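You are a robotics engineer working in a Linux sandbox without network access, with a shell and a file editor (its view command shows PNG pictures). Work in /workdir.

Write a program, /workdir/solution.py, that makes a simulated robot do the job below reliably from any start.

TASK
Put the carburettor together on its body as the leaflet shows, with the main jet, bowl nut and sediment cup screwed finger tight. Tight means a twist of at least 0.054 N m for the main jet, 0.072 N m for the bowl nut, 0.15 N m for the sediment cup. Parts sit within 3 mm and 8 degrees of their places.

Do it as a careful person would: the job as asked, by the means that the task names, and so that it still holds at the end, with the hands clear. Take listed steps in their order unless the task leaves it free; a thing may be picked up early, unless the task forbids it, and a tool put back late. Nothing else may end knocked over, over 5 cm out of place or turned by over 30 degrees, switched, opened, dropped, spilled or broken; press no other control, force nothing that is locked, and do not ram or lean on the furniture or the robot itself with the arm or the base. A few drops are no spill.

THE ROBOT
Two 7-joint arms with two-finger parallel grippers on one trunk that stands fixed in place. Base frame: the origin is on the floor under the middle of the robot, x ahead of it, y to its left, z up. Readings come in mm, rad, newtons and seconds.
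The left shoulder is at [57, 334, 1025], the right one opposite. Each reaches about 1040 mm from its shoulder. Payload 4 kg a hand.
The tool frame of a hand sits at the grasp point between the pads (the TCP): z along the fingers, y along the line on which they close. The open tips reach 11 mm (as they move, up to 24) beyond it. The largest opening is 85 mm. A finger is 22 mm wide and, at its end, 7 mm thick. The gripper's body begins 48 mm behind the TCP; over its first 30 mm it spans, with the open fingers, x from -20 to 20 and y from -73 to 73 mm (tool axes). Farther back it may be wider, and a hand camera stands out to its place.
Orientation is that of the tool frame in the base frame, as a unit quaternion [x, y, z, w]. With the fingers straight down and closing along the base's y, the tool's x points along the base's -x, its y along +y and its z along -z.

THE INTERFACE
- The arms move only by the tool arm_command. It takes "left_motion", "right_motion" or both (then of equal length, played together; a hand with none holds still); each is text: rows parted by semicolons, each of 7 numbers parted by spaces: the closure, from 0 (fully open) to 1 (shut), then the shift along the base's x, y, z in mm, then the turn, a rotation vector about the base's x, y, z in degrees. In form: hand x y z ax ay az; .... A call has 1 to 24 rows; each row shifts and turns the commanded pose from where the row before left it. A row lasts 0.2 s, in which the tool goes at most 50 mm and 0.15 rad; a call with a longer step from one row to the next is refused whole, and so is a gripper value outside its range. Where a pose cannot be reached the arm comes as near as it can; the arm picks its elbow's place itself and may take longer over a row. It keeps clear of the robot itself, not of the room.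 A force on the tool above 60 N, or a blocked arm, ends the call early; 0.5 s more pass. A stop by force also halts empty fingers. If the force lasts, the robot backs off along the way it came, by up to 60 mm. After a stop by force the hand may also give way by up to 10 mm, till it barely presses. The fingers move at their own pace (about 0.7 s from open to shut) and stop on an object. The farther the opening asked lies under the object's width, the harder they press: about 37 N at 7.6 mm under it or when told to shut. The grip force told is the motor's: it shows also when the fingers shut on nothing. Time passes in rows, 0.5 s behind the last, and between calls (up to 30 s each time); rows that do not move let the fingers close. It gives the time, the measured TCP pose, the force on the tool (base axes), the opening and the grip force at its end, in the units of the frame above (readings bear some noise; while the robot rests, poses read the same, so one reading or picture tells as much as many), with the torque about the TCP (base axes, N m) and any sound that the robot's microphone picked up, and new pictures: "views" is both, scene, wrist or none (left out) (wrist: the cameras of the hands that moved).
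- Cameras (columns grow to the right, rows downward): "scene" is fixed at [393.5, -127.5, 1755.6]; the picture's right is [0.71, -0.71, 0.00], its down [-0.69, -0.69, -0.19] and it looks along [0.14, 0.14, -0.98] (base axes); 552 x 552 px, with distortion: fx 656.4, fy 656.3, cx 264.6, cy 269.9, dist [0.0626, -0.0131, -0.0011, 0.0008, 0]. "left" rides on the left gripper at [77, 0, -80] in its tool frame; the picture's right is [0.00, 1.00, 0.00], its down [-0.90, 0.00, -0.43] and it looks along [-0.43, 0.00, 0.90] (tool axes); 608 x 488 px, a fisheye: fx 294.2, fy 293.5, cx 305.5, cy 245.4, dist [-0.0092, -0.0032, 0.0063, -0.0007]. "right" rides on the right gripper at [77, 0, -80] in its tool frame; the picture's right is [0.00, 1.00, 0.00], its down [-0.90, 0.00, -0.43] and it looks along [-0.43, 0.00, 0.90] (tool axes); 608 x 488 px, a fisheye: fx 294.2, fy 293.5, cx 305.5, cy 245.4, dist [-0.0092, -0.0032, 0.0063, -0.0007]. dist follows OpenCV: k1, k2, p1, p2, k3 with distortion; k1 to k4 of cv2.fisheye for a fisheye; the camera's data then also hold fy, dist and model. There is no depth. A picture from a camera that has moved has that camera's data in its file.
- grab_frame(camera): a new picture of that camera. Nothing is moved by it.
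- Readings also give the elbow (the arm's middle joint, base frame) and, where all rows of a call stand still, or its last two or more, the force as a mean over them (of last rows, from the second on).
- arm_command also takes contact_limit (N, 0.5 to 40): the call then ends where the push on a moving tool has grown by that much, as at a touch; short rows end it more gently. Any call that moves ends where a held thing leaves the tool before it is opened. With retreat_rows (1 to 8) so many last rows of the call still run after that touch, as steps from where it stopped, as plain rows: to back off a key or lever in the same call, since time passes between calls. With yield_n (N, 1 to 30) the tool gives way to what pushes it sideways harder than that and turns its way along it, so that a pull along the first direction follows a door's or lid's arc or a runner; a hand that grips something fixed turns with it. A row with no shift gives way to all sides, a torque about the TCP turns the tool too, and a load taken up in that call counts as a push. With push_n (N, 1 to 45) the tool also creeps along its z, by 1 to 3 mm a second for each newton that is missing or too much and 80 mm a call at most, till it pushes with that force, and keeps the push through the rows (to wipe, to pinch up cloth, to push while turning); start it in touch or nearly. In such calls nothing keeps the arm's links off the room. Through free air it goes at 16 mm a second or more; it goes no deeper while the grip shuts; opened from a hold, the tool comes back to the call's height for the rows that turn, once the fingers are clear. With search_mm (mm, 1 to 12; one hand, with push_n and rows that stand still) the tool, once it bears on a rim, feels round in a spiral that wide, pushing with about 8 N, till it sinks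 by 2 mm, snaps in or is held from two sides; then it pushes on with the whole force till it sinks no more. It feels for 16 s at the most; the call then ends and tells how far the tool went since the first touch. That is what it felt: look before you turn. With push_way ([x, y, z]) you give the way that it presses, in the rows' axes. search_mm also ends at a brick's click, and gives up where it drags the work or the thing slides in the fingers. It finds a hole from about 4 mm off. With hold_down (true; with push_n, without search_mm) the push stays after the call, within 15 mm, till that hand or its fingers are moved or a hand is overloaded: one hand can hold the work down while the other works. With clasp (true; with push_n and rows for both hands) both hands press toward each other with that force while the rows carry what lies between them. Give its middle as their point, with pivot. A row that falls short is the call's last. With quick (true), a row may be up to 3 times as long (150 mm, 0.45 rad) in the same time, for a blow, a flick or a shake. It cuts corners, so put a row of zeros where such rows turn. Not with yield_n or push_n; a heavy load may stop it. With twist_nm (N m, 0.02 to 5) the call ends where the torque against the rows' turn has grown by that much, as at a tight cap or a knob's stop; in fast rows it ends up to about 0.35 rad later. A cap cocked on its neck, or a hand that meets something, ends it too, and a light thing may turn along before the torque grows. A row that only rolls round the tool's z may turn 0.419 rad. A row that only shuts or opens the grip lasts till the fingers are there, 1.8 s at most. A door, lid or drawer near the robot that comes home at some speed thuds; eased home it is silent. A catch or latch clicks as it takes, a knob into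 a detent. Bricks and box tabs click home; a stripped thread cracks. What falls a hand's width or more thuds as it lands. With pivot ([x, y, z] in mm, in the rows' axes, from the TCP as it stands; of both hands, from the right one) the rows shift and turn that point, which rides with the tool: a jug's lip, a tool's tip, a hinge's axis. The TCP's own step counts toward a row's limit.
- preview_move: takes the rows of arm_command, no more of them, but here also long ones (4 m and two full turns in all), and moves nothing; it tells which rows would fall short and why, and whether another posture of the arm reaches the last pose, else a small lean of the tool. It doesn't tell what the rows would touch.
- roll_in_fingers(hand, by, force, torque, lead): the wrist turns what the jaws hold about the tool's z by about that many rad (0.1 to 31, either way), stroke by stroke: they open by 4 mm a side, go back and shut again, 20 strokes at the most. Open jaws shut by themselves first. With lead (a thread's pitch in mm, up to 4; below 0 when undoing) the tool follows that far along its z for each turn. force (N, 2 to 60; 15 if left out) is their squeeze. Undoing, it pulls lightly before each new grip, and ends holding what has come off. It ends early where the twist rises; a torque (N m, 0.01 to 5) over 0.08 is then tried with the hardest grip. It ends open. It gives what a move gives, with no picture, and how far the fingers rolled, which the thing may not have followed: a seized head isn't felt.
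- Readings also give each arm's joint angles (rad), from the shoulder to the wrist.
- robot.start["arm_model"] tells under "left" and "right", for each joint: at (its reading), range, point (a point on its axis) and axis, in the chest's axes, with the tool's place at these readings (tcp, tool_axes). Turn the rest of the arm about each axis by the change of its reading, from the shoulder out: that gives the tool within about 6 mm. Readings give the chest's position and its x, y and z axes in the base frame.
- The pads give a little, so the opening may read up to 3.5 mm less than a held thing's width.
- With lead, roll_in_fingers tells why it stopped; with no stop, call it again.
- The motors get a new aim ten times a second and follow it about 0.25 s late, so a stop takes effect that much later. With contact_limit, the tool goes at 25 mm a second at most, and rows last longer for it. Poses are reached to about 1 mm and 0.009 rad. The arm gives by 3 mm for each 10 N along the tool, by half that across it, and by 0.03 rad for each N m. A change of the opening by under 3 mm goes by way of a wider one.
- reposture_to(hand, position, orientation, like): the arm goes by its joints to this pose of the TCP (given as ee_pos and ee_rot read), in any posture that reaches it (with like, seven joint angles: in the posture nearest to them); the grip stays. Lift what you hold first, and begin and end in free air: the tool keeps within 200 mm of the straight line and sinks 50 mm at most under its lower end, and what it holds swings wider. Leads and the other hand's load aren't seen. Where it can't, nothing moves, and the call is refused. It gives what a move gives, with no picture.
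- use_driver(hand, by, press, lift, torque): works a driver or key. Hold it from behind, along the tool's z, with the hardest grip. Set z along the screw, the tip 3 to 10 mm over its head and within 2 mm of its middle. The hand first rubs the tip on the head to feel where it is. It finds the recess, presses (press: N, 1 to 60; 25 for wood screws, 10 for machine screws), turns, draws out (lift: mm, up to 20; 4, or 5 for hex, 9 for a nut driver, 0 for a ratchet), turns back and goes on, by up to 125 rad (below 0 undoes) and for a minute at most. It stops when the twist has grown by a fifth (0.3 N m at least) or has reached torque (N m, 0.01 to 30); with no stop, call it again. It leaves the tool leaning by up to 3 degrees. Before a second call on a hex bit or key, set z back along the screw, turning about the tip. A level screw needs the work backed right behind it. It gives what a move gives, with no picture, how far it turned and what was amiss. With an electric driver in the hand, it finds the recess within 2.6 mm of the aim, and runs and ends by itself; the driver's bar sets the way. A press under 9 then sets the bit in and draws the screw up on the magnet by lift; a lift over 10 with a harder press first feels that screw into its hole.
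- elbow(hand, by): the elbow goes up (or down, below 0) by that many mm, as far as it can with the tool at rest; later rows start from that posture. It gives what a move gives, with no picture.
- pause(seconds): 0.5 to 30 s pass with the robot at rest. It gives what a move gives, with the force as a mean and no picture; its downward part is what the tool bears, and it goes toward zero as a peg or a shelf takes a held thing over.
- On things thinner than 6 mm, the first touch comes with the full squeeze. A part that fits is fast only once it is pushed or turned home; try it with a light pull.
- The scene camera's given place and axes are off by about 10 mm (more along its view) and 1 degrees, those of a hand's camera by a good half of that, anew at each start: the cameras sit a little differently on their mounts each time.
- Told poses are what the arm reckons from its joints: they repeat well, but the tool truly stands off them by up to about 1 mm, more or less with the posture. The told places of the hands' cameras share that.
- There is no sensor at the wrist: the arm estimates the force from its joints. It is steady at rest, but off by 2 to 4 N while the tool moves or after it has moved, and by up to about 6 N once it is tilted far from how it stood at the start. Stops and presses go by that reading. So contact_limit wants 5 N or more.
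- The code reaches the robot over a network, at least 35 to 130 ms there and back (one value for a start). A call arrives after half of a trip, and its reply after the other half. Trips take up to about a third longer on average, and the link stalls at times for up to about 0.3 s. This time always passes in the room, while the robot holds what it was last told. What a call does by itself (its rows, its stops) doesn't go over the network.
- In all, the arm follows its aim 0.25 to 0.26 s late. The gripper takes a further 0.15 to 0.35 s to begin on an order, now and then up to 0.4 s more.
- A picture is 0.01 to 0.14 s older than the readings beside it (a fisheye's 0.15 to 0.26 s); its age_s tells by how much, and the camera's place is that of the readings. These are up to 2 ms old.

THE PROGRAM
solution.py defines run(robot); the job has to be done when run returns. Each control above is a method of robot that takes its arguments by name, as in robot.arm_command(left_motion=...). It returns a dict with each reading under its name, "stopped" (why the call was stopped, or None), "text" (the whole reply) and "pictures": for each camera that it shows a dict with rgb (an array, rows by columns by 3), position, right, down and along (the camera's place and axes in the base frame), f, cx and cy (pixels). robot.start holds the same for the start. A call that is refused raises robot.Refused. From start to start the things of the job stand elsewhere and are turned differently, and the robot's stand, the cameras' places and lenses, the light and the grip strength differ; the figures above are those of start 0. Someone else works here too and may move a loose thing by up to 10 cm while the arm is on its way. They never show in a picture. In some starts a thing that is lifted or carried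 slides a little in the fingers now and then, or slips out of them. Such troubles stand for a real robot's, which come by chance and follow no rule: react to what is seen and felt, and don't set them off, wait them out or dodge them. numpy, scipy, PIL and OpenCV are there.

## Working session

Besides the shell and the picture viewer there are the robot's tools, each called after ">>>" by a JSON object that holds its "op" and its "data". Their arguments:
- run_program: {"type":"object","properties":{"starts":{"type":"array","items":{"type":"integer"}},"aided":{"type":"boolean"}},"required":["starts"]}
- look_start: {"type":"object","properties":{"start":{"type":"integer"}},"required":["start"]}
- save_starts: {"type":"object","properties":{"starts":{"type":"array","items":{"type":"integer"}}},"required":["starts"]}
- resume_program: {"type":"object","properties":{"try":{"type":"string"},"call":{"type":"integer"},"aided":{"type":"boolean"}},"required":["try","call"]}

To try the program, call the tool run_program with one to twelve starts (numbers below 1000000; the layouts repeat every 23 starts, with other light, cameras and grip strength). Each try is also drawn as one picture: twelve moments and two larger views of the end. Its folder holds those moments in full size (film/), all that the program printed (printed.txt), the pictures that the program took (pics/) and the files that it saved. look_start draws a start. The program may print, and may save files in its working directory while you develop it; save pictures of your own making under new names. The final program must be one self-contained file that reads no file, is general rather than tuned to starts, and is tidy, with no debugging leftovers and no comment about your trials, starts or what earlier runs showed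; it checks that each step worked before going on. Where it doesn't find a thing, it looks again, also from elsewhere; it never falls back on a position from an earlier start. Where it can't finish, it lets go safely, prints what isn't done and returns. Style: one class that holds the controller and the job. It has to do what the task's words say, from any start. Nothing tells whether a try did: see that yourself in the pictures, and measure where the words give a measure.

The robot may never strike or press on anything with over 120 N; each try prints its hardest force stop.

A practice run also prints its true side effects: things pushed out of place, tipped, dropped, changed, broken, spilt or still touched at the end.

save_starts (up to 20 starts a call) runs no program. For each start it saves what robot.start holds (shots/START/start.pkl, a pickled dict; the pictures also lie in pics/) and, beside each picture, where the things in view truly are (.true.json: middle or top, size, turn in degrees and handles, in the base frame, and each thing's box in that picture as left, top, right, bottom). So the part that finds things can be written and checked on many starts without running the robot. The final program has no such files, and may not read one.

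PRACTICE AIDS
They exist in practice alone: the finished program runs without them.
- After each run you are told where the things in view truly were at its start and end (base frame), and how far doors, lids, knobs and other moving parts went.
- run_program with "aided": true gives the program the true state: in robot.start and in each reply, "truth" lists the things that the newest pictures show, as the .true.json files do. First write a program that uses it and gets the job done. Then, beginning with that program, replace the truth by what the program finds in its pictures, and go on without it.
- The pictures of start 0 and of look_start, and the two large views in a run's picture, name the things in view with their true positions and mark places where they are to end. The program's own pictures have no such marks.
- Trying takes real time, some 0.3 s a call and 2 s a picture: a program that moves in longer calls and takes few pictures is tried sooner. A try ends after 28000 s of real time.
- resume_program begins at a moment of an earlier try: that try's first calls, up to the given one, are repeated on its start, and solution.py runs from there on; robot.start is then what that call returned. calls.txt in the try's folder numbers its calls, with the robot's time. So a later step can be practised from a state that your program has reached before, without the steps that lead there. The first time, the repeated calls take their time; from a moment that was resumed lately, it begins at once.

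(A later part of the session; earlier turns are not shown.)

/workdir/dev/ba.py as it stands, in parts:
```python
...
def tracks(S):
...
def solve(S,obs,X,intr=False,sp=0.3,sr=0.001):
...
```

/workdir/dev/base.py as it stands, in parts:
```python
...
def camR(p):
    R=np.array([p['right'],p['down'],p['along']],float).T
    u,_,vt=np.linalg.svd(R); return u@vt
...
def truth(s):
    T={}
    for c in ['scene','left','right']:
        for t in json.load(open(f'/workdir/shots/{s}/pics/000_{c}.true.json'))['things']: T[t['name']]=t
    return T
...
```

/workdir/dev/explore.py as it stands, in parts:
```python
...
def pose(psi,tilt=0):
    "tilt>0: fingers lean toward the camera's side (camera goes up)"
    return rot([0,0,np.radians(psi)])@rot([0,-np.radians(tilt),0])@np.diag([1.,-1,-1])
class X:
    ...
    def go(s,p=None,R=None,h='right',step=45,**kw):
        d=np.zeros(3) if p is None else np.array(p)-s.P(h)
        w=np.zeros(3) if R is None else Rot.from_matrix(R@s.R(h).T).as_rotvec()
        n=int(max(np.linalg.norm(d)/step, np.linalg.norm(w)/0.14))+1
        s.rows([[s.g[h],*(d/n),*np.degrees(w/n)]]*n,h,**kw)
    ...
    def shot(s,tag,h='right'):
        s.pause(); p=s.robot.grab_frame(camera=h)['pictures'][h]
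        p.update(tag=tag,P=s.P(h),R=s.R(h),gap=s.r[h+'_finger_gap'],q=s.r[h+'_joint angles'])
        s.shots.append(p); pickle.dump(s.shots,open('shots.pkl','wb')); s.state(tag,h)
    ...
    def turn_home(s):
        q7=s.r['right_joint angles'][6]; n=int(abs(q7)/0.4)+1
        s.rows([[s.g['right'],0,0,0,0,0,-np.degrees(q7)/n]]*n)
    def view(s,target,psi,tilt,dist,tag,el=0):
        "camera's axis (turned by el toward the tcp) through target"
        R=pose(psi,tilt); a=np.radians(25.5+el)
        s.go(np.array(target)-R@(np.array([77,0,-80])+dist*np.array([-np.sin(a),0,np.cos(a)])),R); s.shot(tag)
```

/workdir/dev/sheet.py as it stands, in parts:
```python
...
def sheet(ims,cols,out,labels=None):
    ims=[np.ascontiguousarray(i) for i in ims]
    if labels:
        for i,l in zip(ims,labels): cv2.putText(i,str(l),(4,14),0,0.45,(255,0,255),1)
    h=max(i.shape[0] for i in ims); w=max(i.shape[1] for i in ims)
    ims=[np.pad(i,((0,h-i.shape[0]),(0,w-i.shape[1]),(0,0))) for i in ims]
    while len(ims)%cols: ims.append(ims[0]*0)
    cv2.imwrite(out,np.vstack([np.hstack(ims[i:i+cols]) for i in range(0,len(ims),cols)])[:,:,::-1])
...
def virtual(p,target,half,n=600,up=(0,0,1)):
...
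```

View /workdir/v/a.png

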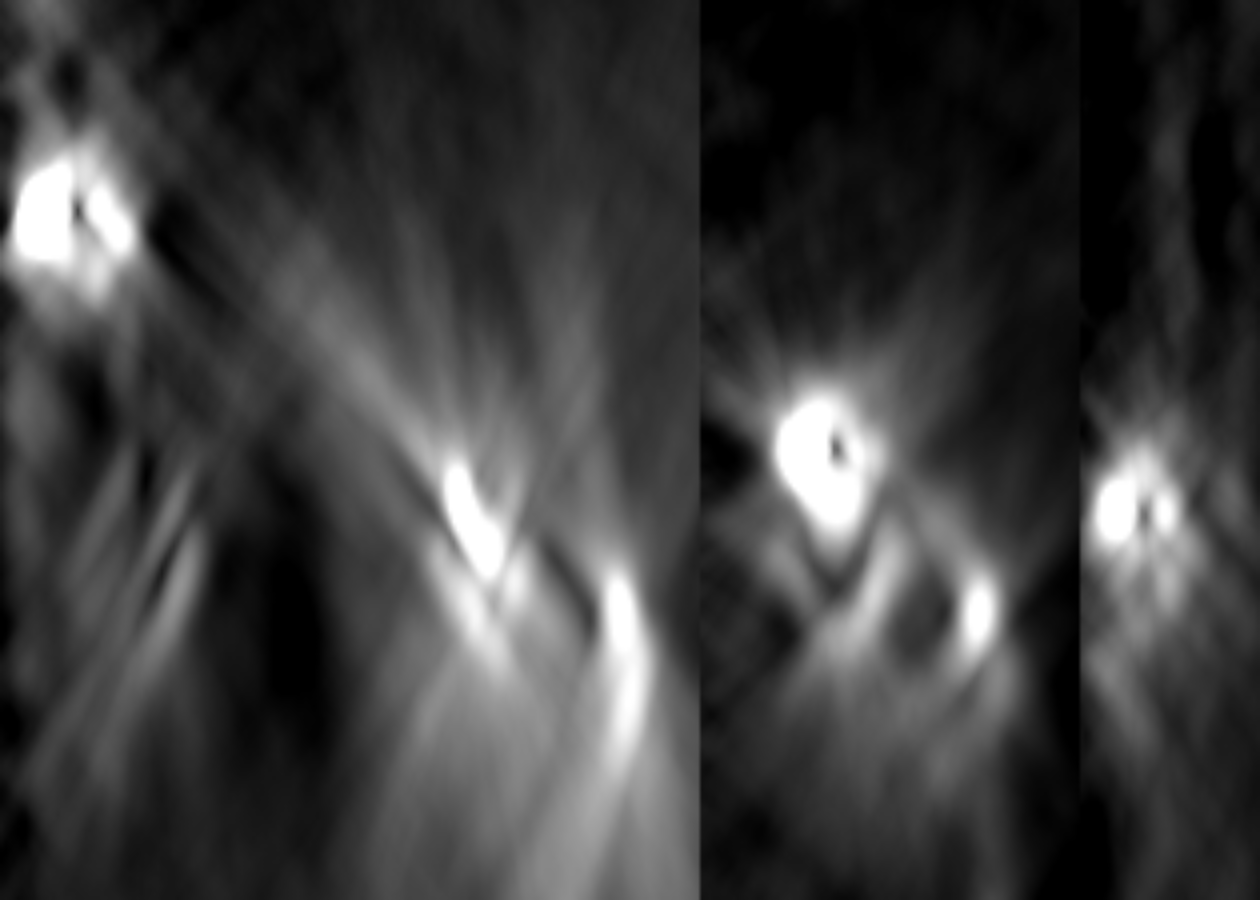

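```bash
cd /workdir; cat > solution.py <<'EOF'
import sys; sys.path.insert(0,'/workdir/dev')
from explore import *
def run(robot):
    x=X(robot)
    x.go([300,350,1150],h='left')
    x.turn_home()
    x.go([450,-409,950],pose(0))
    if abs(x.T['float']['centre'][0]-371)<2:
        names=['float needle','float','bowl seal','float bowl','sediment cup','hinge pin','bowl nut','cup seal','fibre washer','fuel strainer','emulsion tube','main jet']
    else:
        names=[n for n,t in x.T.items() if t.get('tilt',0)>20]
        for psi,tilt in ((-90,0),(0,0),(90,0),(90,-20),(0,20)):
            x.go([450,-409 if x.T['carburettor leaflet']['centre'][1]<-200 else -150,930],pose(psi,tilt)); x.shot('cal')
    for n in names:
        c=np.array(x.T[n]['centre'],float)
        x.go([c[0]-10,c[1],900],pose(0))
        near=abs(x.T['float']['centre'][0]-371)>2
        for psi,tilt,d in ((0,0,150),(-100,0,135),(-100,-28,125),(100,-28,125),(100,15,135)):
            if near:
                d+=45
                if tilt<0: tilt=-18
            if n=='float bowl': d+=15
            if n=='main jet' and psi==0: d+=20
            x.view(c,psi,tilt,d,n,el=4)
            if abs(psi)==100 and tilt==-28 and psi<0: x.go([c[0],c[1],880],pose(-60)); x.go([c[0]-10,c[1],880],pose(60))
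        x.go([c[0],c[1],900],pose(60))
EOF
```

```text
(no output)
```

>>> {"op": "run_program", "data": {"starts": [18,9,15,16], "aided": true}}

```text
start 18: the program ran to its end; ended at 304 s after 231 calls; force stops 0; side effects: none; picture: runs/005_start18/film.png
truly, at the start (base frame, mm): emulsion tube middle [425.0, -86.0, 750.0], turned 176.0 degrees; float needle middle [362.0, -418.0, 750.0], turned -148.0 degrees; float middle [371.0, -473.0, 748.0], turned 20.0 degrees; hinge pin middle [386.0, -357.0, 755.0], turned -82.0 degrees; bowl seal middle [386.0, -603.0, 759.0], turned -59.0 degrees; float bowl middle [530.0, -653.0, 755.0], turned -161.0 degrees; fibre washer middle [490.0, -183.0, 761.0], turned -86.0 degrees; fuel strainer middle [364.0, -168.0, 751.0], turned 28.0 degrees; cup seal middle [496.0, -262.0, 761.0], turned -86.0 degrees; main jet middle [476.0, -74.0, 754.0], turned 4.0 degrees; bowl nut middle [336.0, -263.0, 745.0], turned -138.0 degrees; sediment cup middle [556.0, -745.0, 756.0], turned 43.0 degrees; seal board middle [386.0, -603.0, 749.0], turned -59.0 degrees; notched rest middle [385.0, -357.0, 747.0], turned -82.0 degrees; jet board middle [465.0, -205.0, 750.0], turned -86.0 degrees; carburettor leaflet middle [690.0, -409.0, 873.0], turned -90.0 degrees
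truly, at the end (base frame, mm): emulsion tube middle [425.0, -86.0, 750.0], turned 176.0 degrees; float needle middle [362.0, -418.0, 750.0], turned -148.0 degrees; float middle [371.0, -473.0, 748.0], turned 20.0 degrees; hinge pin middle [386.0, -357.0, 755.0], turned -82.0 degrees; bowl seal middle [386.0, -603.0, 759.0], turned -59.0 degrees; float bowl middle [530.0, -653.0, 755.0], turned -161.0 degrees; fibre washer middle [490.0, -183.0, 761.0], turned -86.0 degrees; fuel strainer middle [364.0, -168.0, 751.0], turned 28.0 degrees; cup seal middle [496.0, -262.0, 761.0], turned -86.0 degrees; main jet middle [476.0, -74.0, 754.0], turned 4.0 degrees; bowl nut middle [336.0, -263.0, 745.0], turned -138.0 degrees; sediment cup middle [556.0, -745.0, 756.0], turned 43.0 degrees; jet board middle [465.0, -205.0, 750.0], turned -86.0 degrees; notched rest middle [385.0, -357.0, 747.0], turned -82.0 degrees; carburettor leaflet middle [690.0, -409.0, 873.0], turned -90.0 degrees; door lever middle [716.0, 262.0, 1021.0], turned to -0.0 degrees (shut 0.0, open 40.0)
truly, parts that move: door lever turns from 0 (shut) to 40 (open) degrees: -0 at the start, -0 to -0 on the way, -0 at the end
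F [0.2, -1.0, 0.6] T [-0.02, 0.03, -0.13] gap 85.0 0.2 q [0.401, 0.555, -0.143, 2.157, 0.171, 0.436, -2.426]
241.8/268.2 fuel strainer [364.1, -167.8, 783.3] [-0.625, 0.743, 0.155, 0.182] F [0.7, 0.1, -0.5] T [0.04, 0.15, -0.16] gap 85.0 0.0 q [-0.445, 0.759, -0.712, 2.386, 0.14, 0.002, -1.967]
250.3/274.8 fuel strainer [364.5, -167.8, 784.1] [0.626, 0.742, -0.154, 0.186] F [-0.5, -0.4, 0.0] T [-0.04, 0.07, -0.09] gap 85.0 0.0 q [0.251, 0.969, -0.908, 1.953, 1.068, 1.311, -0.049]
253.2/278.3 fuel strainer [366.8, -187.7, 784.3] [0.637, 0.76, 0.082, -0.098] F [-0.2, 0.7, -0.4] T [-0.13, -0.08, -0.16] gap 85.0 0.0 q [-0.569, 1.018, -1.225, 2.218, 1.169, 0.75, 0.354]
259.7/283.8 emulsion tube [421.8, -86.1, 800.7] [1.0, 0.002, 0.002, 0.002] F [-0.9, -0.5, 0.7] T [-0.04, -0.2, -0.11] gap 85.0 0.0 q [0.126, 0.777, -0.724, 1.852, 0.717, 0.794, -1.232]
264.0/288.4 emulsion tube [426.7, -76.1, 787.8] [-0.642, 0.767, 0.002, 0.0] F [-0.6, -0.4, -1.3] T [-0.05, -0.08, -0.01] gap 85.0 0.0 q [0.44, 0.696, -0.239, 1.838, 0.251, 0.639, -2.576]
266.5/292.2 emulsion tube [425.6, -85.2, 782.5] [-0.624, 0.742, 0.157, 0.186] F [1.5, 0.8, -1.4] T [-0.11, 0.19, -0.03] gap 85.0 0.1 q [-0.183, 0.799, -0.667, 2.152, 0.22, 0.087, -2.227]
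275.2/299.3 emulsion tube [425.3, -86.3, 782.9] [0.626, 0.742, -0.154, 0.186] F [-0.6, 0.2, 0.4] T [0.03, 0.0, -0.12] gap 85.0 0.1 q [0.335, 1.114, -0.96, 1.587, 1.096, 1.508, 0.098]
278.1/302.5 emulsion tube [428.4, -105.4, 783.0] [0.635, 0.761, 0.083, -0.1] F [0.4, -0.4, -1.6] T [0.09, 0.2, 0.0] gap 85.0 0.2 q [-0.36, 1.161, -1.286, 1.951, 1.178, 0.925, 0.326]
284.1/310.6 main jet [483.0, -74.3, 821.7] [1.0, 0.001, 0.001, 0.003] F [-0.4, -0.4, -1.5] T [-0.06, -0.01, -0.11] gap 85.0 0.0 q [0.051, 0.881, -0.864, 1.625, 0.771, 1.009, -1.168]
288.4/314.8 main jet [477.9, -64.1, 791.8] [-0.642, 0.767, -0.001, 0.0] F [-0.8, -1.0, -1.3] T [0.07, -0.18, -0.06] gap 85.0 0.0 q [0.33, 0.787, -0.382, 1.653, 0.391, 0.778, -2.637]
290.9/317.9 main jet [475.8, -73.7, 786.9] [-0.624, 0.744, 0.153, 0.185] F [0.8, 0.7, -1.2] T [-0.01, 0.17, 0.0] gap 85.0 0.0 q [-0.188, 0.852, -0.705, 1.981, 0.339, 0.227, -2.334]
299.7/325.9 main jet [476.2, -73.5, 787.0] [0.626, 0.742, -0.154, 0.186] F [-0.9, 0.4, 1.9] T [0.01, -0.14, 0.09] gap 85.0 0.1 q [0.319, 1.182, -1.005, 1.405, 1.164, 1.604, 0.227]
302.6/329.2 main jet [479.5, -93.0, 787.4] [0.638, 0.76, 0.083, -0.097] F [0.4, 0.0, -1.3] T [0.08, 0.13, 0.0] gap 85.0 0.0 q [-0.332, 1.239, -1.342, 1.772, 1.175, 1.054, 0.426]

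start 9: the program ran to its end; ended at 66 s after 52 calls; force stops 0; side effects: none; picture: runs/005_start9/film.png
truly, at the start (base frame, mm): emulsion tube middle [522.0, -84.0, 749.0], turned -129.0 degrees; float needle middle [530.0, -324.0, 743.0], turned 6.0 degrees; float middle [416.0, -415.0, 748.0], turned -88.0 degrees; hinge pin middle [372.0, -285.0, 755.0], turned -108.0 degrees; bowl seal middle [541.0, -639.0, 759.0], turned -84.0 degrees; float bowl middle [571.0, -778.0, 755.0], turned -69.0 degrees; fibre washer middle [514.0, -156.0, 761.0], turned -84.0 degrees; fuel strainer middle [342.0, -407.0, 751.0], turned 60.0 degrees; cup seal middle [522.0, -236.0, 761.0], turned -84.0 degrees; main jet middle [423.0, -303.0, 754.0], turned -50.0 degrees; bowl nut middle [398.0, -488.0, 745.0], turned 153.0 degrees; sediment cup middle [427.0, -576.0, 756.0], turned -155.0 degrees; seal board middle [541.0, -639.0, 749.0], turned -84.0 degrees; jet board middle [490.0, -179.0, 750.0], turned -84.0 degrees; carburettor leaflet middle [677.0, -341.0, 873.0], turned -90.0 degrees; notched rest middle [372.0, -285.0, 747.0], turned -108.0 degrees
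truly, at the end (base frame, mm): float needle middle [530.0, -324.0, 743.0], turned 6.0 degrees; float middle [416.0, -415.0, 748.0], turned -88.0 degrees; hinge pin middle [372.0, -285.0, 755.0], turned -108.0 degrees; bowl seal middle [541.0, -639.0, 759.0], turned -84.0 degrees; float bowl middle [571.0, -778.0, 755.0], turned -69.0 degrees; fibre washer middle [514.0, -156.0, 761.0], turned -84.0 degrees; fuel strainer middle [342.0, -407.0, 751.0], turned 60.0 degrees; cup seal middle [522.0, -236.0, 761.0], turned -84.0 degrees; main jet middle [423.0, -303.0, 754.0], turned -50.0 degrees; bowl nut middle [398.0, -488.0, 745.0], turned 153.0 degrees; sediment cup middle [427.0, -576.0, 756.0], turned -155.0 degrees; jet board middle [490.0, -179.0, 750.0], turned -84.0 degrees; carburettor leaflet middle [677.0, -341.0, 873.0], turned -90.0 degrees; notched rest middle [372.0, -285.0, 747.0], turned -108.0 degrees; seal board middle [541.0, -639.0, 749.0], turned -84.0 degrees; door lever middle [716.0, 262.0, 1021.0], turned to -0.0 degrees (shut 0.0, open 40.0)
truly, parts that move: door lever turns from 0 (shut) to 40 (open) degrees: -0 at the start, -0 to -0 on the way, -0 at the end
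an: row 13 (row 13: joint 7 at its end (1 is at the shoulder); short by 1.0 mm and 0.07 rad)']
45.2/57.3 emulsion tube [516.6, -77.8, 811.3] [0.171, 0.973, -0.025, 0.154] F [-0.6, 2.7, 0.8] T [-0.26, 0.02, -0.12] gap 85.1 0.0 q [1.391, 1.541, 1.845, 1.806, -1.504, 1.517, -3.06]
STOP None ['right hand out of reach, approached as far as the arm can: row 1 (row 1: joint 7 at its end (1 is at the shoulder); short by 2.0 mm and 0.14 rad)']
47.3/60.0 emulsion tube [516.6, -77.8, 811.3] [0.171, 0.973, -0.025, 0.154] F [-0.2, 1.9, 0.3] T [-0.17, 0.06, -0.08] gap 85.1 0.1 q [1.391, 1.541, 1.845, 1.806, -1.504, 1.517, -3.06]
STOP None ['right hand out of reach, approached as far as the arm can: row 1 (row 1: joint 7 at its end (1 is at the shoulder); short by 7.0 mm and 0.14 rad)']
STOP None ['right hand out of reach, approached as far as the arm can: row 1 (row 1: joint 7 at its end (1 is at the shoulder); short by 13.0 mm and 0.14 rad)']
STOP None ['right hand out of reach, approached as far as the arm can: row 1 (row 1: joint 7 at its end (1 is at the shoulder); short by 12.0 mm and 0.14 rad)']
50.9/64.8 float needle [516.6, -77.8, 811.3] [0.171, 0.973, -0.025, 0.154] F [0.0, 0.7, -0.1] T [0.05, 0.06, -0.02] gap 85.1 0.1 q [1.391, 1.541, 1.845, 1.806, -1.504, 1.517, -3.06]
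55.4/69.7 float needle [528.8, -335.1, 819.4] [-0.642, 0.766, 0.002, 0.0] F [0.4, 1.0, 0.4] T [-0.04, 0.12, 0.01] gap 85.1 0.0 q [0.737, 1.351, 1.7, 1.772, -1.328, 1.653, -0.688]
57.9/73.2 float needle [525.4, -350.8, 805.8] [-0.635, 0.756, 0.099, 0.123] F [0.0, 0.4, -0.5] T [0.01, 0.0, 0.11] gap 85.1 0.1 q [0.499, 1.26, 1.51, 1.819, -1.426, 1.721, -0.456]
STOP None ['right hand out of reach, approached as far as the arm can: row 17 (row 17: joint 7 at its end (1 is at the shoulder); short by 1.0 mm and 0.087 rad)']
63.3/79.2 float needle [524.9, -306.1, 805.0] [0.429, 0.889, -0.068, 0.143] F [-1.4, 2.1, 1.3] T [-0.02, -0.07, -0.04] gap 85.1 0.0 q [1.009, 1.599, 1.906, 1.976, -1.491, 1.573, -3.063]
STOP None ['right hand out of reach, approached as far as the arm can: row 1 (row 1: joint 7 at its end (1 is at the shoulder); short by 4.0 mm and 0.105 rad)']
65.4/82.4 float needle [524.4, -306.9, 806.0] [0.433, 0.888, -0.063, 0.139] F [-0.8, 1.3, 0.5] T [-0.03, 0.02, -0.1] gap 85.1 0.0 q [0.972, 1.669, 1.99, 1.974, -1.531, 1.691, -3.061]
STOP None ['right hand out of reach, approached as far as the arm can: row 1 (row 1: joint 7 at its end (1 is at the shoulder); short by 11.0 mm and 0.14 rad)']

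start 15: the program ran to its end; ended at 46 s after 35 calls; force stops 0; side effects: none; picture: runs/005_start15/film.png
truly, at the start (base frame, mm): emulsion tube middle [341.0, 5.0, 750.0], turned 178.0 degrees; float needle middle [403.0, -235.0, 750.0], turned 27.0 degrees; float middle [550.0, 188.0, 748.0], turned -171.0 degrees; hinge pin middle [320.0, -35.0, 755.0], turned -113.0 degrees; bowl seal middle [321.0, -228.0, 759.0], turned -105.0 degrees; float bowl middle [574.0, -438.0, 755.0], turned -168.0 degrees; fibre washer middle [461.0, 100.0, 761.0], turned -92.0 degrees; fuel strainer middle [385.0, -76.0, 751.0], turned 87.0 degrees; cup seal middle [458.0, 20.0, 761.0], turned -92.0 degrees; main jet middle [462.0, -18.0, 746.0], turned -147.0 degrees; bowl nut middle [349.0, 167.0, 745.0], turned 102.0 degrees; sediment cup middle [346.0, -97.0, 756.0], turned -87.0 degrees; carburettor leaflet middle [621.0, -141.0, 873.0], turned -87.0 degrees; jet board middle [434.0, 81.0, 750.0], turned -92.0 degrees; seal board middle [321.0, -228.0, 749.0], turned -105.0 degrees; notched rest middle [319.0, -35.0, 747.0], turned -113.0 degrees
truly, at the end (base frame, mm): emulsion tube middle [341.0, 5.0, 750.0], turned 178.0 degrees; float needle middle [403.0, -235.0, 750.0], turned 27.0 degrees; float middle [550.0, 188.0, 748.0], turned -171.0 degrees; hinge pin middle [320.0, -35.0, 755.0], turned -113.0 degrees; bowl seal middle [321.0, -228.0, 759.0], turned -105.0 degrees; float bowl middle [574.0, -438.0, 755.0], turned -168.0 degrees; fibre washer middle [461.0, 100.0, 761.0], turned -92.0 degrees; fuel strainer middle [385.0, -76.0, 751.0], turned 87.0 degrees; cup seal middle [458.0, 20.0, 761.0], turned -92.0 degrees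; main jet middle [462.0, -18.0, 746.0], turned -147.0 degrees; bowl nut middle [349.0, 167.0, 745.0], turned 102.0 degrees; sediment cup middle [346.0, -97.0, 756.0], turned -87.0 degrees; jet board middle [434.0, 81.0, 750.0], turned -92.0 degrees; notched rest middle [319.0, -35.0, 747.0], turned -113.0 degrees; carburettor leaflet middle [621.0, -141.0, 873.0], turned -87.0 degrees; seal board middle [321.0, -228.0, 749.0], turned -105.0 degrees
13.4/14.1 cal [451.1, -149.8, 930.7] [-0.707, 0.708, 0.002, -0.001] F [0.0, 0.2, 0.5] T [-0.34, 0.05, -0.14] gap 85.2 0.0 q [1.267, 0.894, 1.571, 1.766, -0.902, 1.452, -1.117]
17.5/20.0 cal [450.0, -150.7, 929.3] [1.0, -0.001, -0.001, -0.001] F [-1.0, 0.6, 0.2] T [-0.18, -0.02, -0.04] gap 85.2 0.2 q [1.19, 0.648, 1.218, 1.772, -0.656, 1.201, 0.218]
21.6/25.9 cal [449.7, -148.7, 931.0] [0.706, 0.708, 0.0, 0.0] F [-0.1, -0.4, 0.9] T [-0.05, 0.06, 0.08] gap 85.2 0.1 q [0.984, 0.485, 0.803, 1.761, -0.394, 1.065, 1.529]
24.0/30.4 cal [450.6, -150.6, 930.0] [0.697, 0.696, -0.122, 0.123] F [0.9, 0.7, -1.4] T [-0.35, 0.31, -0.14] gap 85.2 0.0 q [1.171, 0.661, 0.897, 1.607, -0.187, 1.22, 1.286]
28.3/36.7 cal [449.7, -150.4, 929.7] [0.985, 0.0, 0.175, -0.001] F [1.6, 0.5, -0.2] T [-0.37, 0.32, 0.16] gap 85.2 0.1 q [1.534, 0.524, 1.374, 2.094, -0.7, 0.681, 0.218]
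31.8/42.1 main jet [491.7, -17.9, 853.3] [1.0, 0.001, 0.002, -0.003] F [-0.3, 0.0, 0.8] T [-0.12, -0.08, 0.07] gap 85.2 0.1 q [1.173, 0.913, 1.049, 1.503, -0.829, 1.208, 0.009]
36.3/48.9 main jet [460.6, -29.3, 821.9] [-0.642, 0.767, 0.0, 0.001] F [-0.3, 0.2, 2.3] T [-0.21, -0.12, -0.02] gap 85.2 0.0 q [1.323, 1.094, 1.34, 1.655, -1.101, 1.326, -1.529]
38.6/52.3 main jet [457.4, -45.2, 808.9] [-0.635, 0.757, 0.101, 0.118] F [-0.1, 1.1, 1.0] T [-0.42, -0.08, 0.12] gap 85.2 0.1 q [1.192, 0.984, 1.227, 1.934, -1.393, 1.222, -1.101]
STOP None ['right hand out of reach, approached as far as the arm can: row 12 (row 12: joint 7 at its end (1 is at the shoulder); short by 2.0 mm and 0.07 rad)']
43.0/57.8 main jet [455.0, -13.8, 808.3] [0.1, 0.983, -0.015, 0.155] F [1.5, 0.0, 1.4] T [-0.46, 0.21, -0.04] gap 85.2 0.0 q [1.58, 1.56, 1.862, 1.855, -1.506, 1.536, -3.058]
STOP None ['right hand out of reach, approached as far as the arm can: row 1 (row 1: joint 7 at its end (1 is at the shoulder); short by 2.0 mm and 0.14 rad)']
45.0/60.8 main jet [455.0, -13.8, 808.3] [0.1, 0.983, -0.015, 0.155] F [1.4, 0.3, 1.5] T [-0.5, 0.19, -0.09] gap 85.2 0.1 q [1.58, 1.56, 1.862, 1.855, -1.506, 1.536, -3.058]
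STOP None ['right hand out of reach, approached as far as the arm can: row 1 (row 1: joint 7 at its end (1 is at the shoulder); short by 7.0 mm and 0.14 rad)']

start 16: the program ran to its end; ended at 50 s after 35 calls; force stops 0; side effects: none; picture: runs/005_start16/film.png
truly, at the start (base frame, mm): emulsion tube middle [340.0, -436.0, 750.0], turned -72.0 degrees; float needle middle [484.0, -218.0, 750.0], turned -63.0 degrees; float middle [302.0, -278.0, 748.0], turned 2.0 degrees; hinge pin middle [318.0, -377.0, 755.0], turned -67.0 degrees; bowl seal middle [343.0, -641.0, 759.0], turned -78.0 degrees; float bowl middle [298.0, -503.0, 755.0], turned 134.0 degrees; fibre washer middle [426.0, -235.0, 761.0], turned -90.0 degrees; fuel strainer middle [376.0, -138.0, 751.0], turned 50.0 degrees; cup seal middle [426.0, -315.0, 761.0], turned -90.0 degrees; main jet middle [499.0, -330.0, 754.0], turned 18.0 degrees; bowl nut middle [519.0, -548.0, 747.0], turned -97.0 degrees; sediment cup middle [517.0, -664.0, 756.0], turned -82.0 degrees; door lever middle [666.0, 212.0, 1021.0], turned to -0.0 degrees (shut 0.0, open 40.0); notched rest middle [318.0, -378.0, 747.0], turned -67.0 degrees; seal board middle [343.0, -641.0, 749.0], turned -78.0 degrees; carburettor leaflet middle [644.0, -470.0, 873.0], turned -90.0 degrees
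truly, at the end (base frame, mm): emulsion tube middle [340.0, -436.0, 750.0], turned -72.0 degrees; float needle middle [484.0, -218.0, 750.0], turned -63.0 degrees; float middle [302.0, -278.0, 748.0], turned 2.0 degrees; hinge pin middle [318.0, -377.0, 755.0], turned -67.0 degrees; bowl seal middle [343.0, -641.0, 759.0], turned -78.0 degrees; float bowl middle [298.0, -503.0, 755.0], turned 134.0 degrees; fibre washer middle [426.0, -235.0, 761.0], turned -90.0 degrees; fuel strainer middle [376.0, -138.0, 751.0], turned 50.0 degrees; cup seal middle [426.0, -315.0, 761.0], turned -90.0 degrees; main jet middle [499.0, -330.0, 754.0], turned 18.0 degrees; bowl nut middle [519.0, -548.0, 747.0], turned -97.0 degrees; sediment cup middle [517.0, -664.0, 756.0], turned -82.0 degrees; carburettor leaflet middle [644.0, -470.0, 873.0], turned -90.0 degrees; seal board middle [343.0, -641.0, 749.0], turned -78.0 degrees; notched rest middle [318.0, -378.0, 747.0], turned -67.0 degrees; jet board middle [400.0, -255.0, 750.0], turned -90.0 degrees
truly, parts that move: door lever turns from 0 (shut) to 40 (open) degrees: -0 at the start, -0 to -0 on the way, -0 at the end; door turns from 0 (shut) to 100 (open) degrees: 0 at the start, 0 to 0 on the way, 0 at the end
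12.1/12.2 cal [449.5, -408.4, 930.0] [0.707, -0.707, 0.002, -0.002] F [0.9, 0.4, 1.3] T [0.07, -0.04, 0.04] gap 85.2 0.1 q [-0.056, 0.337, 0.192, 1.857, -0.079, 0.949, -1.286]
16.1/19.3 cal [449.7, -409.6, 929.9] [1.0, 0.0, -0.001, 0.001] F [-0.4, 1.0, 1.3] T [-0.15, -0.09, 0.04] gap 85.2 0.1 q [-0.307, 0.349, -0.136, 1.84, 0.059, 0.956, 0.145]
20.2/24.8 cal [449.8, -408.8, 930.3] [0.706, 0.708, 0.0, -0.002] F [0.5, -0.7, 0.8] T [0.23, 0.13, 0.1] gap 85.2 0.0 q [-0.567, 0.391, -0.489, 1.829, 0.213, 0.977, 1.564]
23.3/30.4 cal [449.7, -408.1, 929.5] [0.697, 0.696, -0.123, 0.124] F [1.0, 0.2, 0.5] T [0.16, 0.08, -0.12] gap 85.2 0.0 q [-0.206, 0.386, -0.367, 1.888, 0.574, 1.023, 1.093]
27.9/36.8 cal [449.2, -409.6, 928.9] [0.985, 0.0, 0.175, 0.0] F [1.1, -0.9, 1.3] T [0.32, 0.2, 0.01] gap 85.2 0.1 q [-0.456, 0.175, -0.202, 2.175, -0.122, 0.457, 0.363]
33.0/43.1 bowl nut [537.4, -548.0, 836.3] [1.0, 0.002, 0.0, 0.0] F [1.2, -0.2, 1.1] T [0.03, 0.05, -0.02] gap 85.2 0.1 q [-0.483, 0.726, -0.087, 1.515, 0.073, 0.902, 0.377]
37.3/48.7 bowl nut [516.6, -560.1, 823.9] [-0.644, 0.765, 0.001, 0.0] F [0.4, 1.5, 2.5] T [-0.05, -0.04, -0.12] gap 85.2 0.1 q [-0.237, 0.737, 0.382, 1.588, -0.33, 0.883, -1.004]
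39.9/52.7 bowl nut [514.7, -574.9, 809.4] [-0.635, 0.757, 0.098, 0.12] F [-0.8, 1.6, 1.9] T [-0.33, -0.14, -0.03] gap 85.2 0.1 q [-0.534, 0.84, 0.222, 1.442, -0.494, 1.089, -0.768]
STOP None ['right hand out of reach, approached as far as the arm can: row 20 (row 20: joint 7 at its end (1 is at the shoulder); short by 2.0 mm and 0.105 rad)']
46.3/59.9 bowl nut [516.0, -524.3, 812.7] [0.594, 0.788, -0.096, 0.129] F [2.9, -4.2, 6.2] T [0.09, 0.2, 0.07] gap 85.2 0.5 q [0.545, 1.452, 1.761, 1.892, -1.426, 1.391, -3.063]
STOP None ['right hand out of reach, approached as far as the arm can: row 4 (row 4: joint 7 at its end (1 is at the shoulder); short by 6.0 mm and 0.105 rad)']
48.9/63.1 bowl nut [516.5, -540.0, 815.7] [0.625, 0.78, 0.012, -0.009] F [0.0, 0.7, 1.4] T [-0.15, 0.01, -0.2] gap 85.2 0.0 q [0.208, 1.573, 1.941, 1.635, -1.553, 1.969, -3.063]
STOP None ['right hand out of reach, approached as far as the arm can: row 1 (row 1: joint 7 at its end (1 is at the shoulder); short by 14.0 mm and 0.122 rad)']
```

```bash
cd /workdir; ls runs; for r in runs/00[5-8]*; do echo $r; grep -c . $r/printed.txt; grep STOP $r/printed.txt; tail -1 $r/printed.txt | cut -c1-40; done
```

```text
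003_start0
004_start18
005_start15
005_start16
005_start18
005_start9
runs/005_start15
13
STOP None ['right hand out of reach, approached as far as the arm can: row 12 (row 12: joint 7 at its end (1 is at the shoulder); short by 2.0 mm and 0.07 rad)']
STOP None ['right hand out of reach, approached as far as the arm can: row 1 (row 1: joint 7 at its end (1 is at the shoulder); short by 2.0 mm and 0.14 rad)']
STOP None ['right hand out of reach, approached as far as the arm can: row 1 (row 1: joint 7 at its end (1 is at the shoulder); short by 7.0 mm and 0.14 rad)']
STOP None ['right hand out of reach, app
runs/005_start16
13
STOP None ['right hand out of reach, approached as far as the arm can: row 20 (row 20: joint 7 at its end (1 is at the shoulder); short by 2.0 mm and 0.105 rad)']
STOP None ['right hand out of reach, approached as far as the arm can: row 4 (row 4: joint 7 at its end (1 is at the shoulder); short by 6.0 mm and 0.105 rad)']
STOP None ['right hand out of reach, approached as far as the arm can: row 1 (row 1: joint 7 at its end (1 is at the shoulder); short by 14.0 mm and 0.122 rad)']
STOP None ['right hand out of reach, app
runs/005_start18
60
302.6/329.2 main jet [479.5, -93.0, 787.
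runs/005_start9
23
STOP None ['right hand out of reach, approached as far as the arm can: row 13 (row 13: joint 7 at its end (1 is at the shoulder); short by 1.0 mm and 0.07 rad)']
STOP None ['right hand out of reach, approached as far as the arm can: row 1 (row 1: joint 7 at its end (1 is at the shoulder); short by 2.0 mm and 0.14 rad)']
STOP None ['right hand out of reach, approached as far as the arm can: row 1 (row 1: joint 7 at its end (1 is at the shoulder); short by 7.0 mm and 0.14 rad)']
STOP None ['right hand out of reach, approached as far as the arm can: row 1 (row 1: joint 7 at its end (1 is at the shoulder); short by 13.0 mm and 0.14 rad)']
STOP None ['right hand out of reach, approached as far as the arm can: row 1 (row 1: joint 7 at its end (1 is at the shoulder); short by 12.0 mm and 0.14 rad)']
STOP None ['right hand out of reach, approached as far as the arm can: row 17 (row 17: joint 7 at its end (1 is at the shoulder); short by 1.0 mm and 0.087 rad)']
STOP None ['right hand out of reach, approached as far as the arm can: row 1 (row 1: joint 7 at its end (1 is at the shoulder); short by 4.0 mm and 0.105 rad)']
STOP None ['right hand out of reach, approached as far as the arm can: row 1 (row 1: joint 7 at its end (1 is at the shoulder); short by 11.0 mm and 0.14 rad)']
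STOP None ['right hand out of reach, app
```

```bash
cd /workdir/dev; cat >> meas.py <<'EOF'
def rot(v): return Rot.from_rotvec(v).as_matrix()
def corrected(S,x):
    out=[]
    for s in S:
        p=dict(s); R=s['R']@rot(x[:3])@s['R'].T@camR(s); t=np.array(s['position'])+s['R']@x[3:6]
        p.update(right=R[:,0],down=R[:,1],along=R[:,2],position=t); out.append(p)
    return out
X18=np.r_[np.radians([-0.02,0.08,-0.09]),-3.7,-5.07,1.65]
EOF
python3 -c "
from meas import *
C=corrected(pickle.load(open('../runs/005_start18/shots.pkl','rb')),X18); T=truth(18)
for out,names in (('a',['emulsion tube','float needle','main jet','bowl nut','fuel strainer']),('b',['sediment cup','float','hinge pin','cup seal','fibre washer'])):
    ims=[]
    for n in names:
        for p in C:
            if p['tag']==n: ims.append(virtual(p,T[n]['centre'],max(T[n]['size'])*0.65+3,300)[0])
    sheet(ims,5,f'../v/{out}.png')
"
```

```text
(no output)
```

View /workdir/v/a.png

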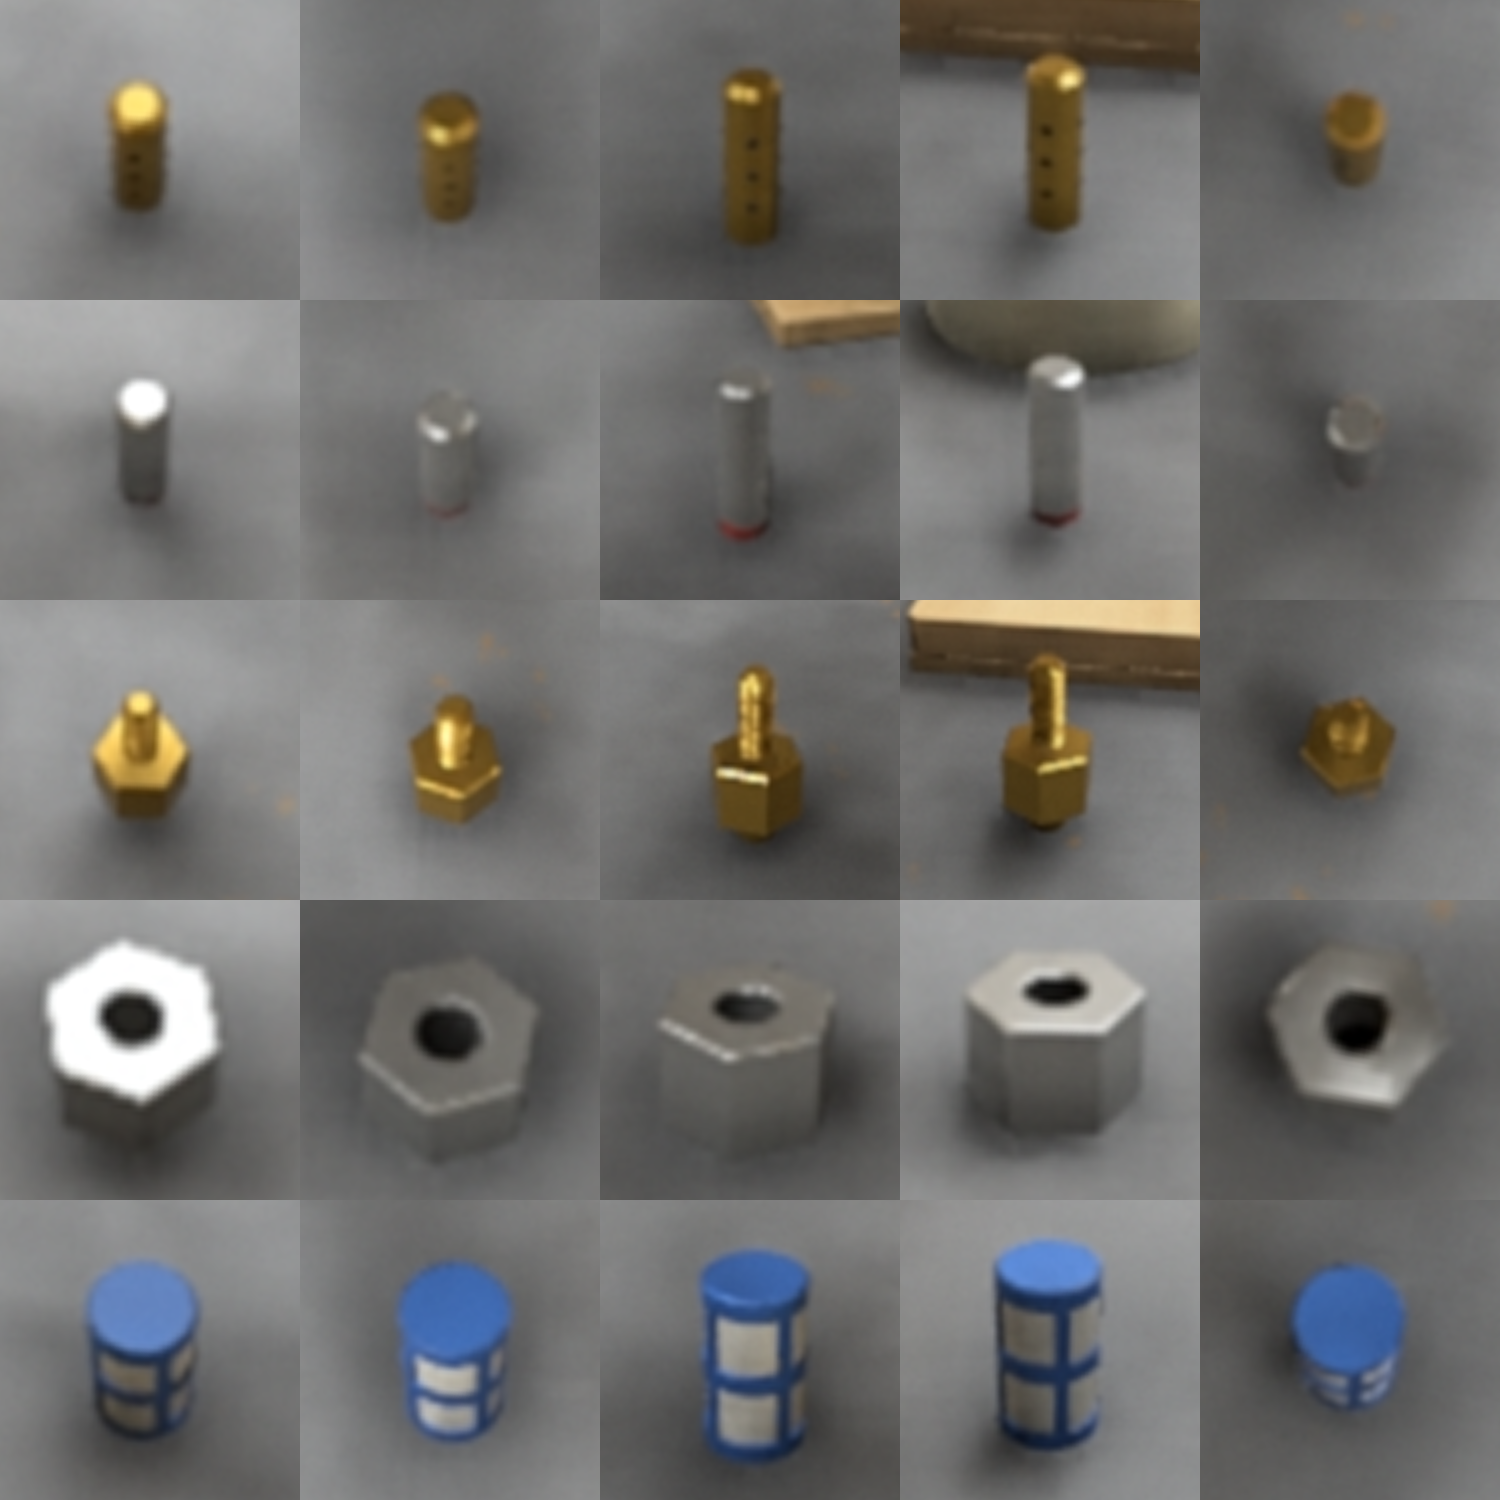

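View /workdir/v/b.png

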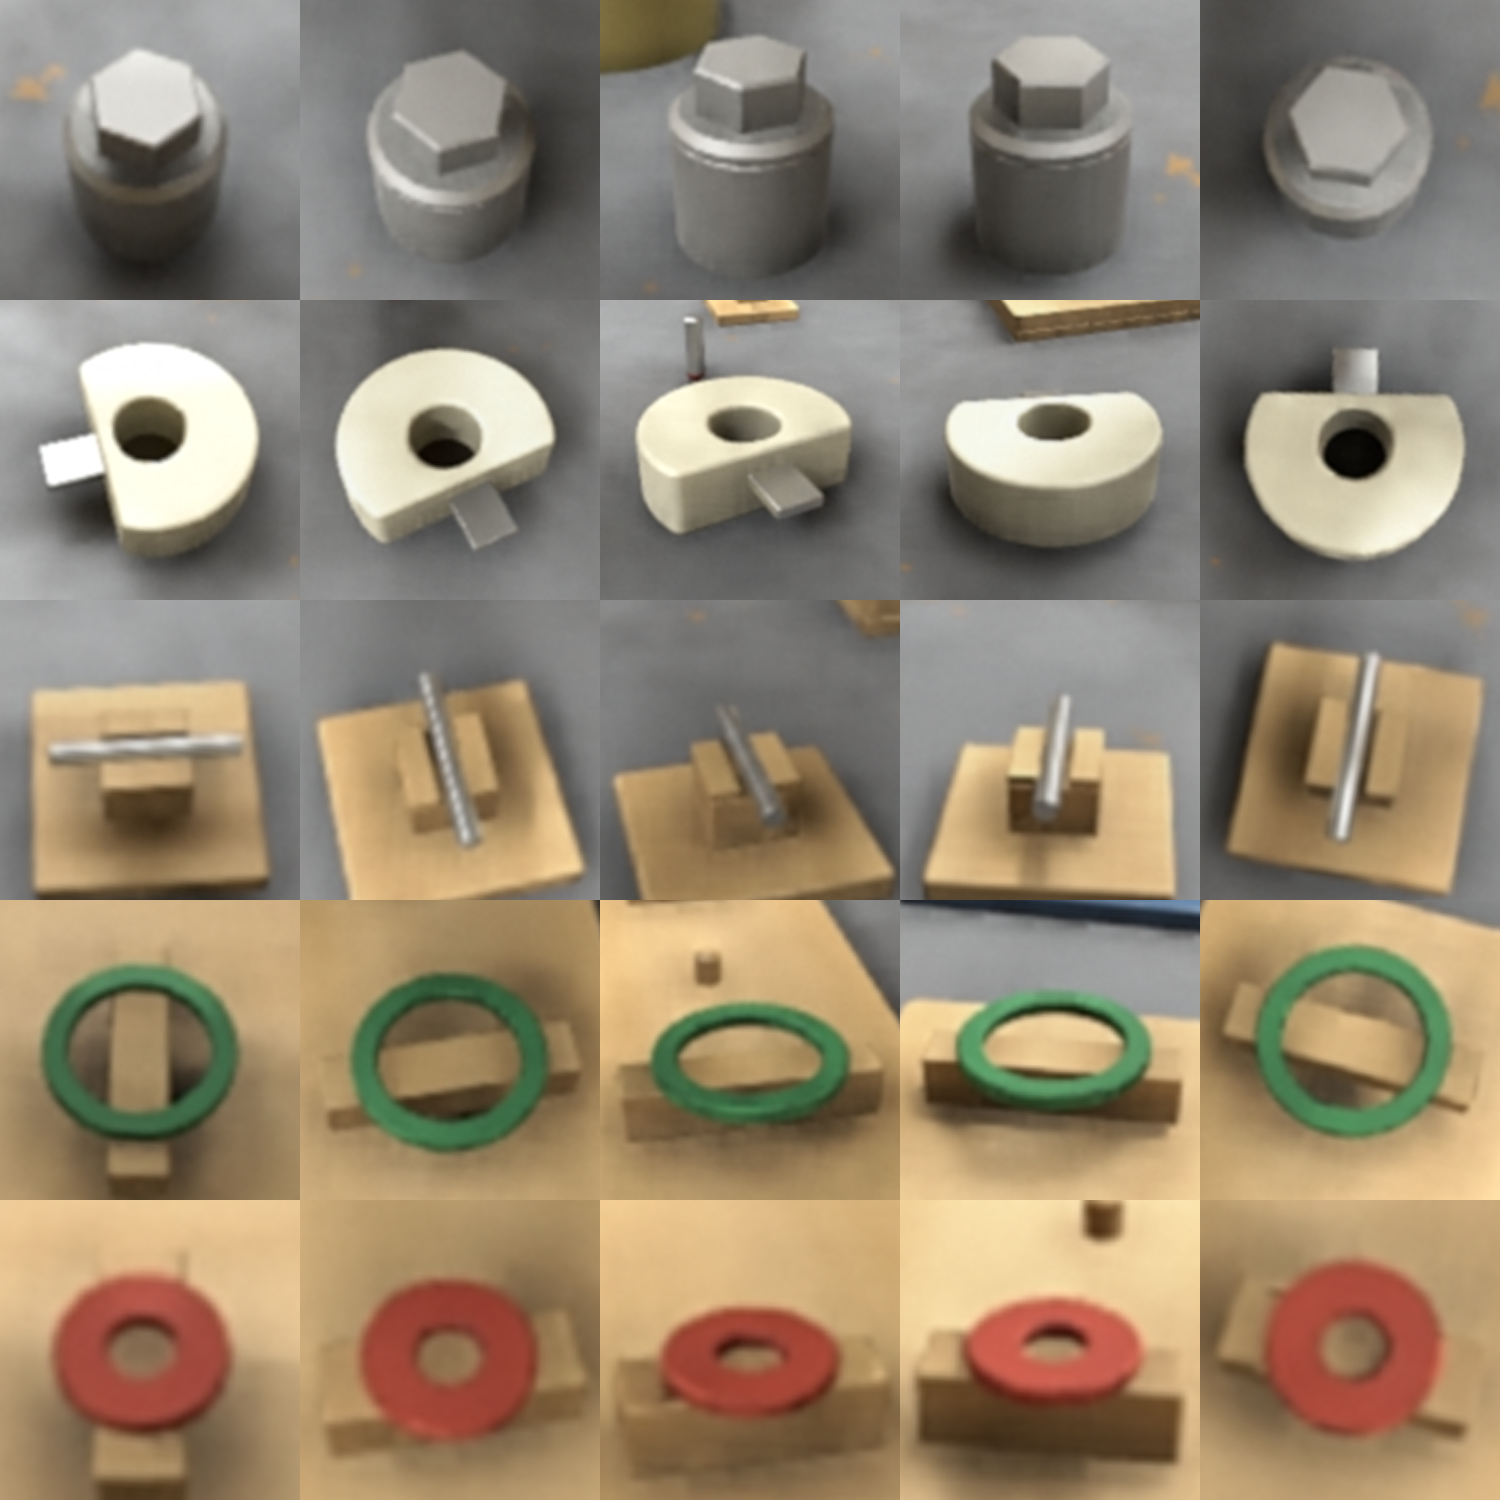

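```bash
cd /workdir/dev; python3 -c "
from meas import *
import ba
C=corrected(pickle.load(open('../runs/005_start18/shots.pkl','rb')),X18); T=truth(18)
ims=[]
for n in ['bowl seal','float bowl']:
    ims+=[virtual(p,T[n]['centre'],48,400)[0] for p in C if p['tag']==n][:4]
for s,names in ((9,['emulsion tube','float needle']),(15,['main jet']),(16,['bowl nut'])):
    S=pickle.load(open(f'../runs/005_start{s}/shots.pkl','rb')); T=truth(s)
    x,C,_,_=ba.solve(S,*ba.tracks(S)); pickle.dump(C,open(f'C{s}.pkl','wb'))
    for n in names:
        L=[p for p in C if p['tag']==n]
        ims+=[virtual(p,T[n]['centre'],25,400)[0] for p in (L[1],L[3])]
sheet(ims,4,'../v/a.png')
"
```

```text
median px 0.23588060626510501 rot deg [0.59 0.44 0.42] t [ 5.04  0.14 -5.4 ] intr [-0.  0. -0.  0. -0. -0.]
median px 0.27490707518895857 rot deg [0.23 0.21 0.04] t [5.89 0.66 1.03] intr [ 0.  0.  0. -0.  0.  0.]
median px 0.22866933389057387 rot deg [ 0.22  0.12 -0.34] t [ 8.7  -2.19 -4.08] intr [-0.  0. -0. -0.  0.  0.]
```

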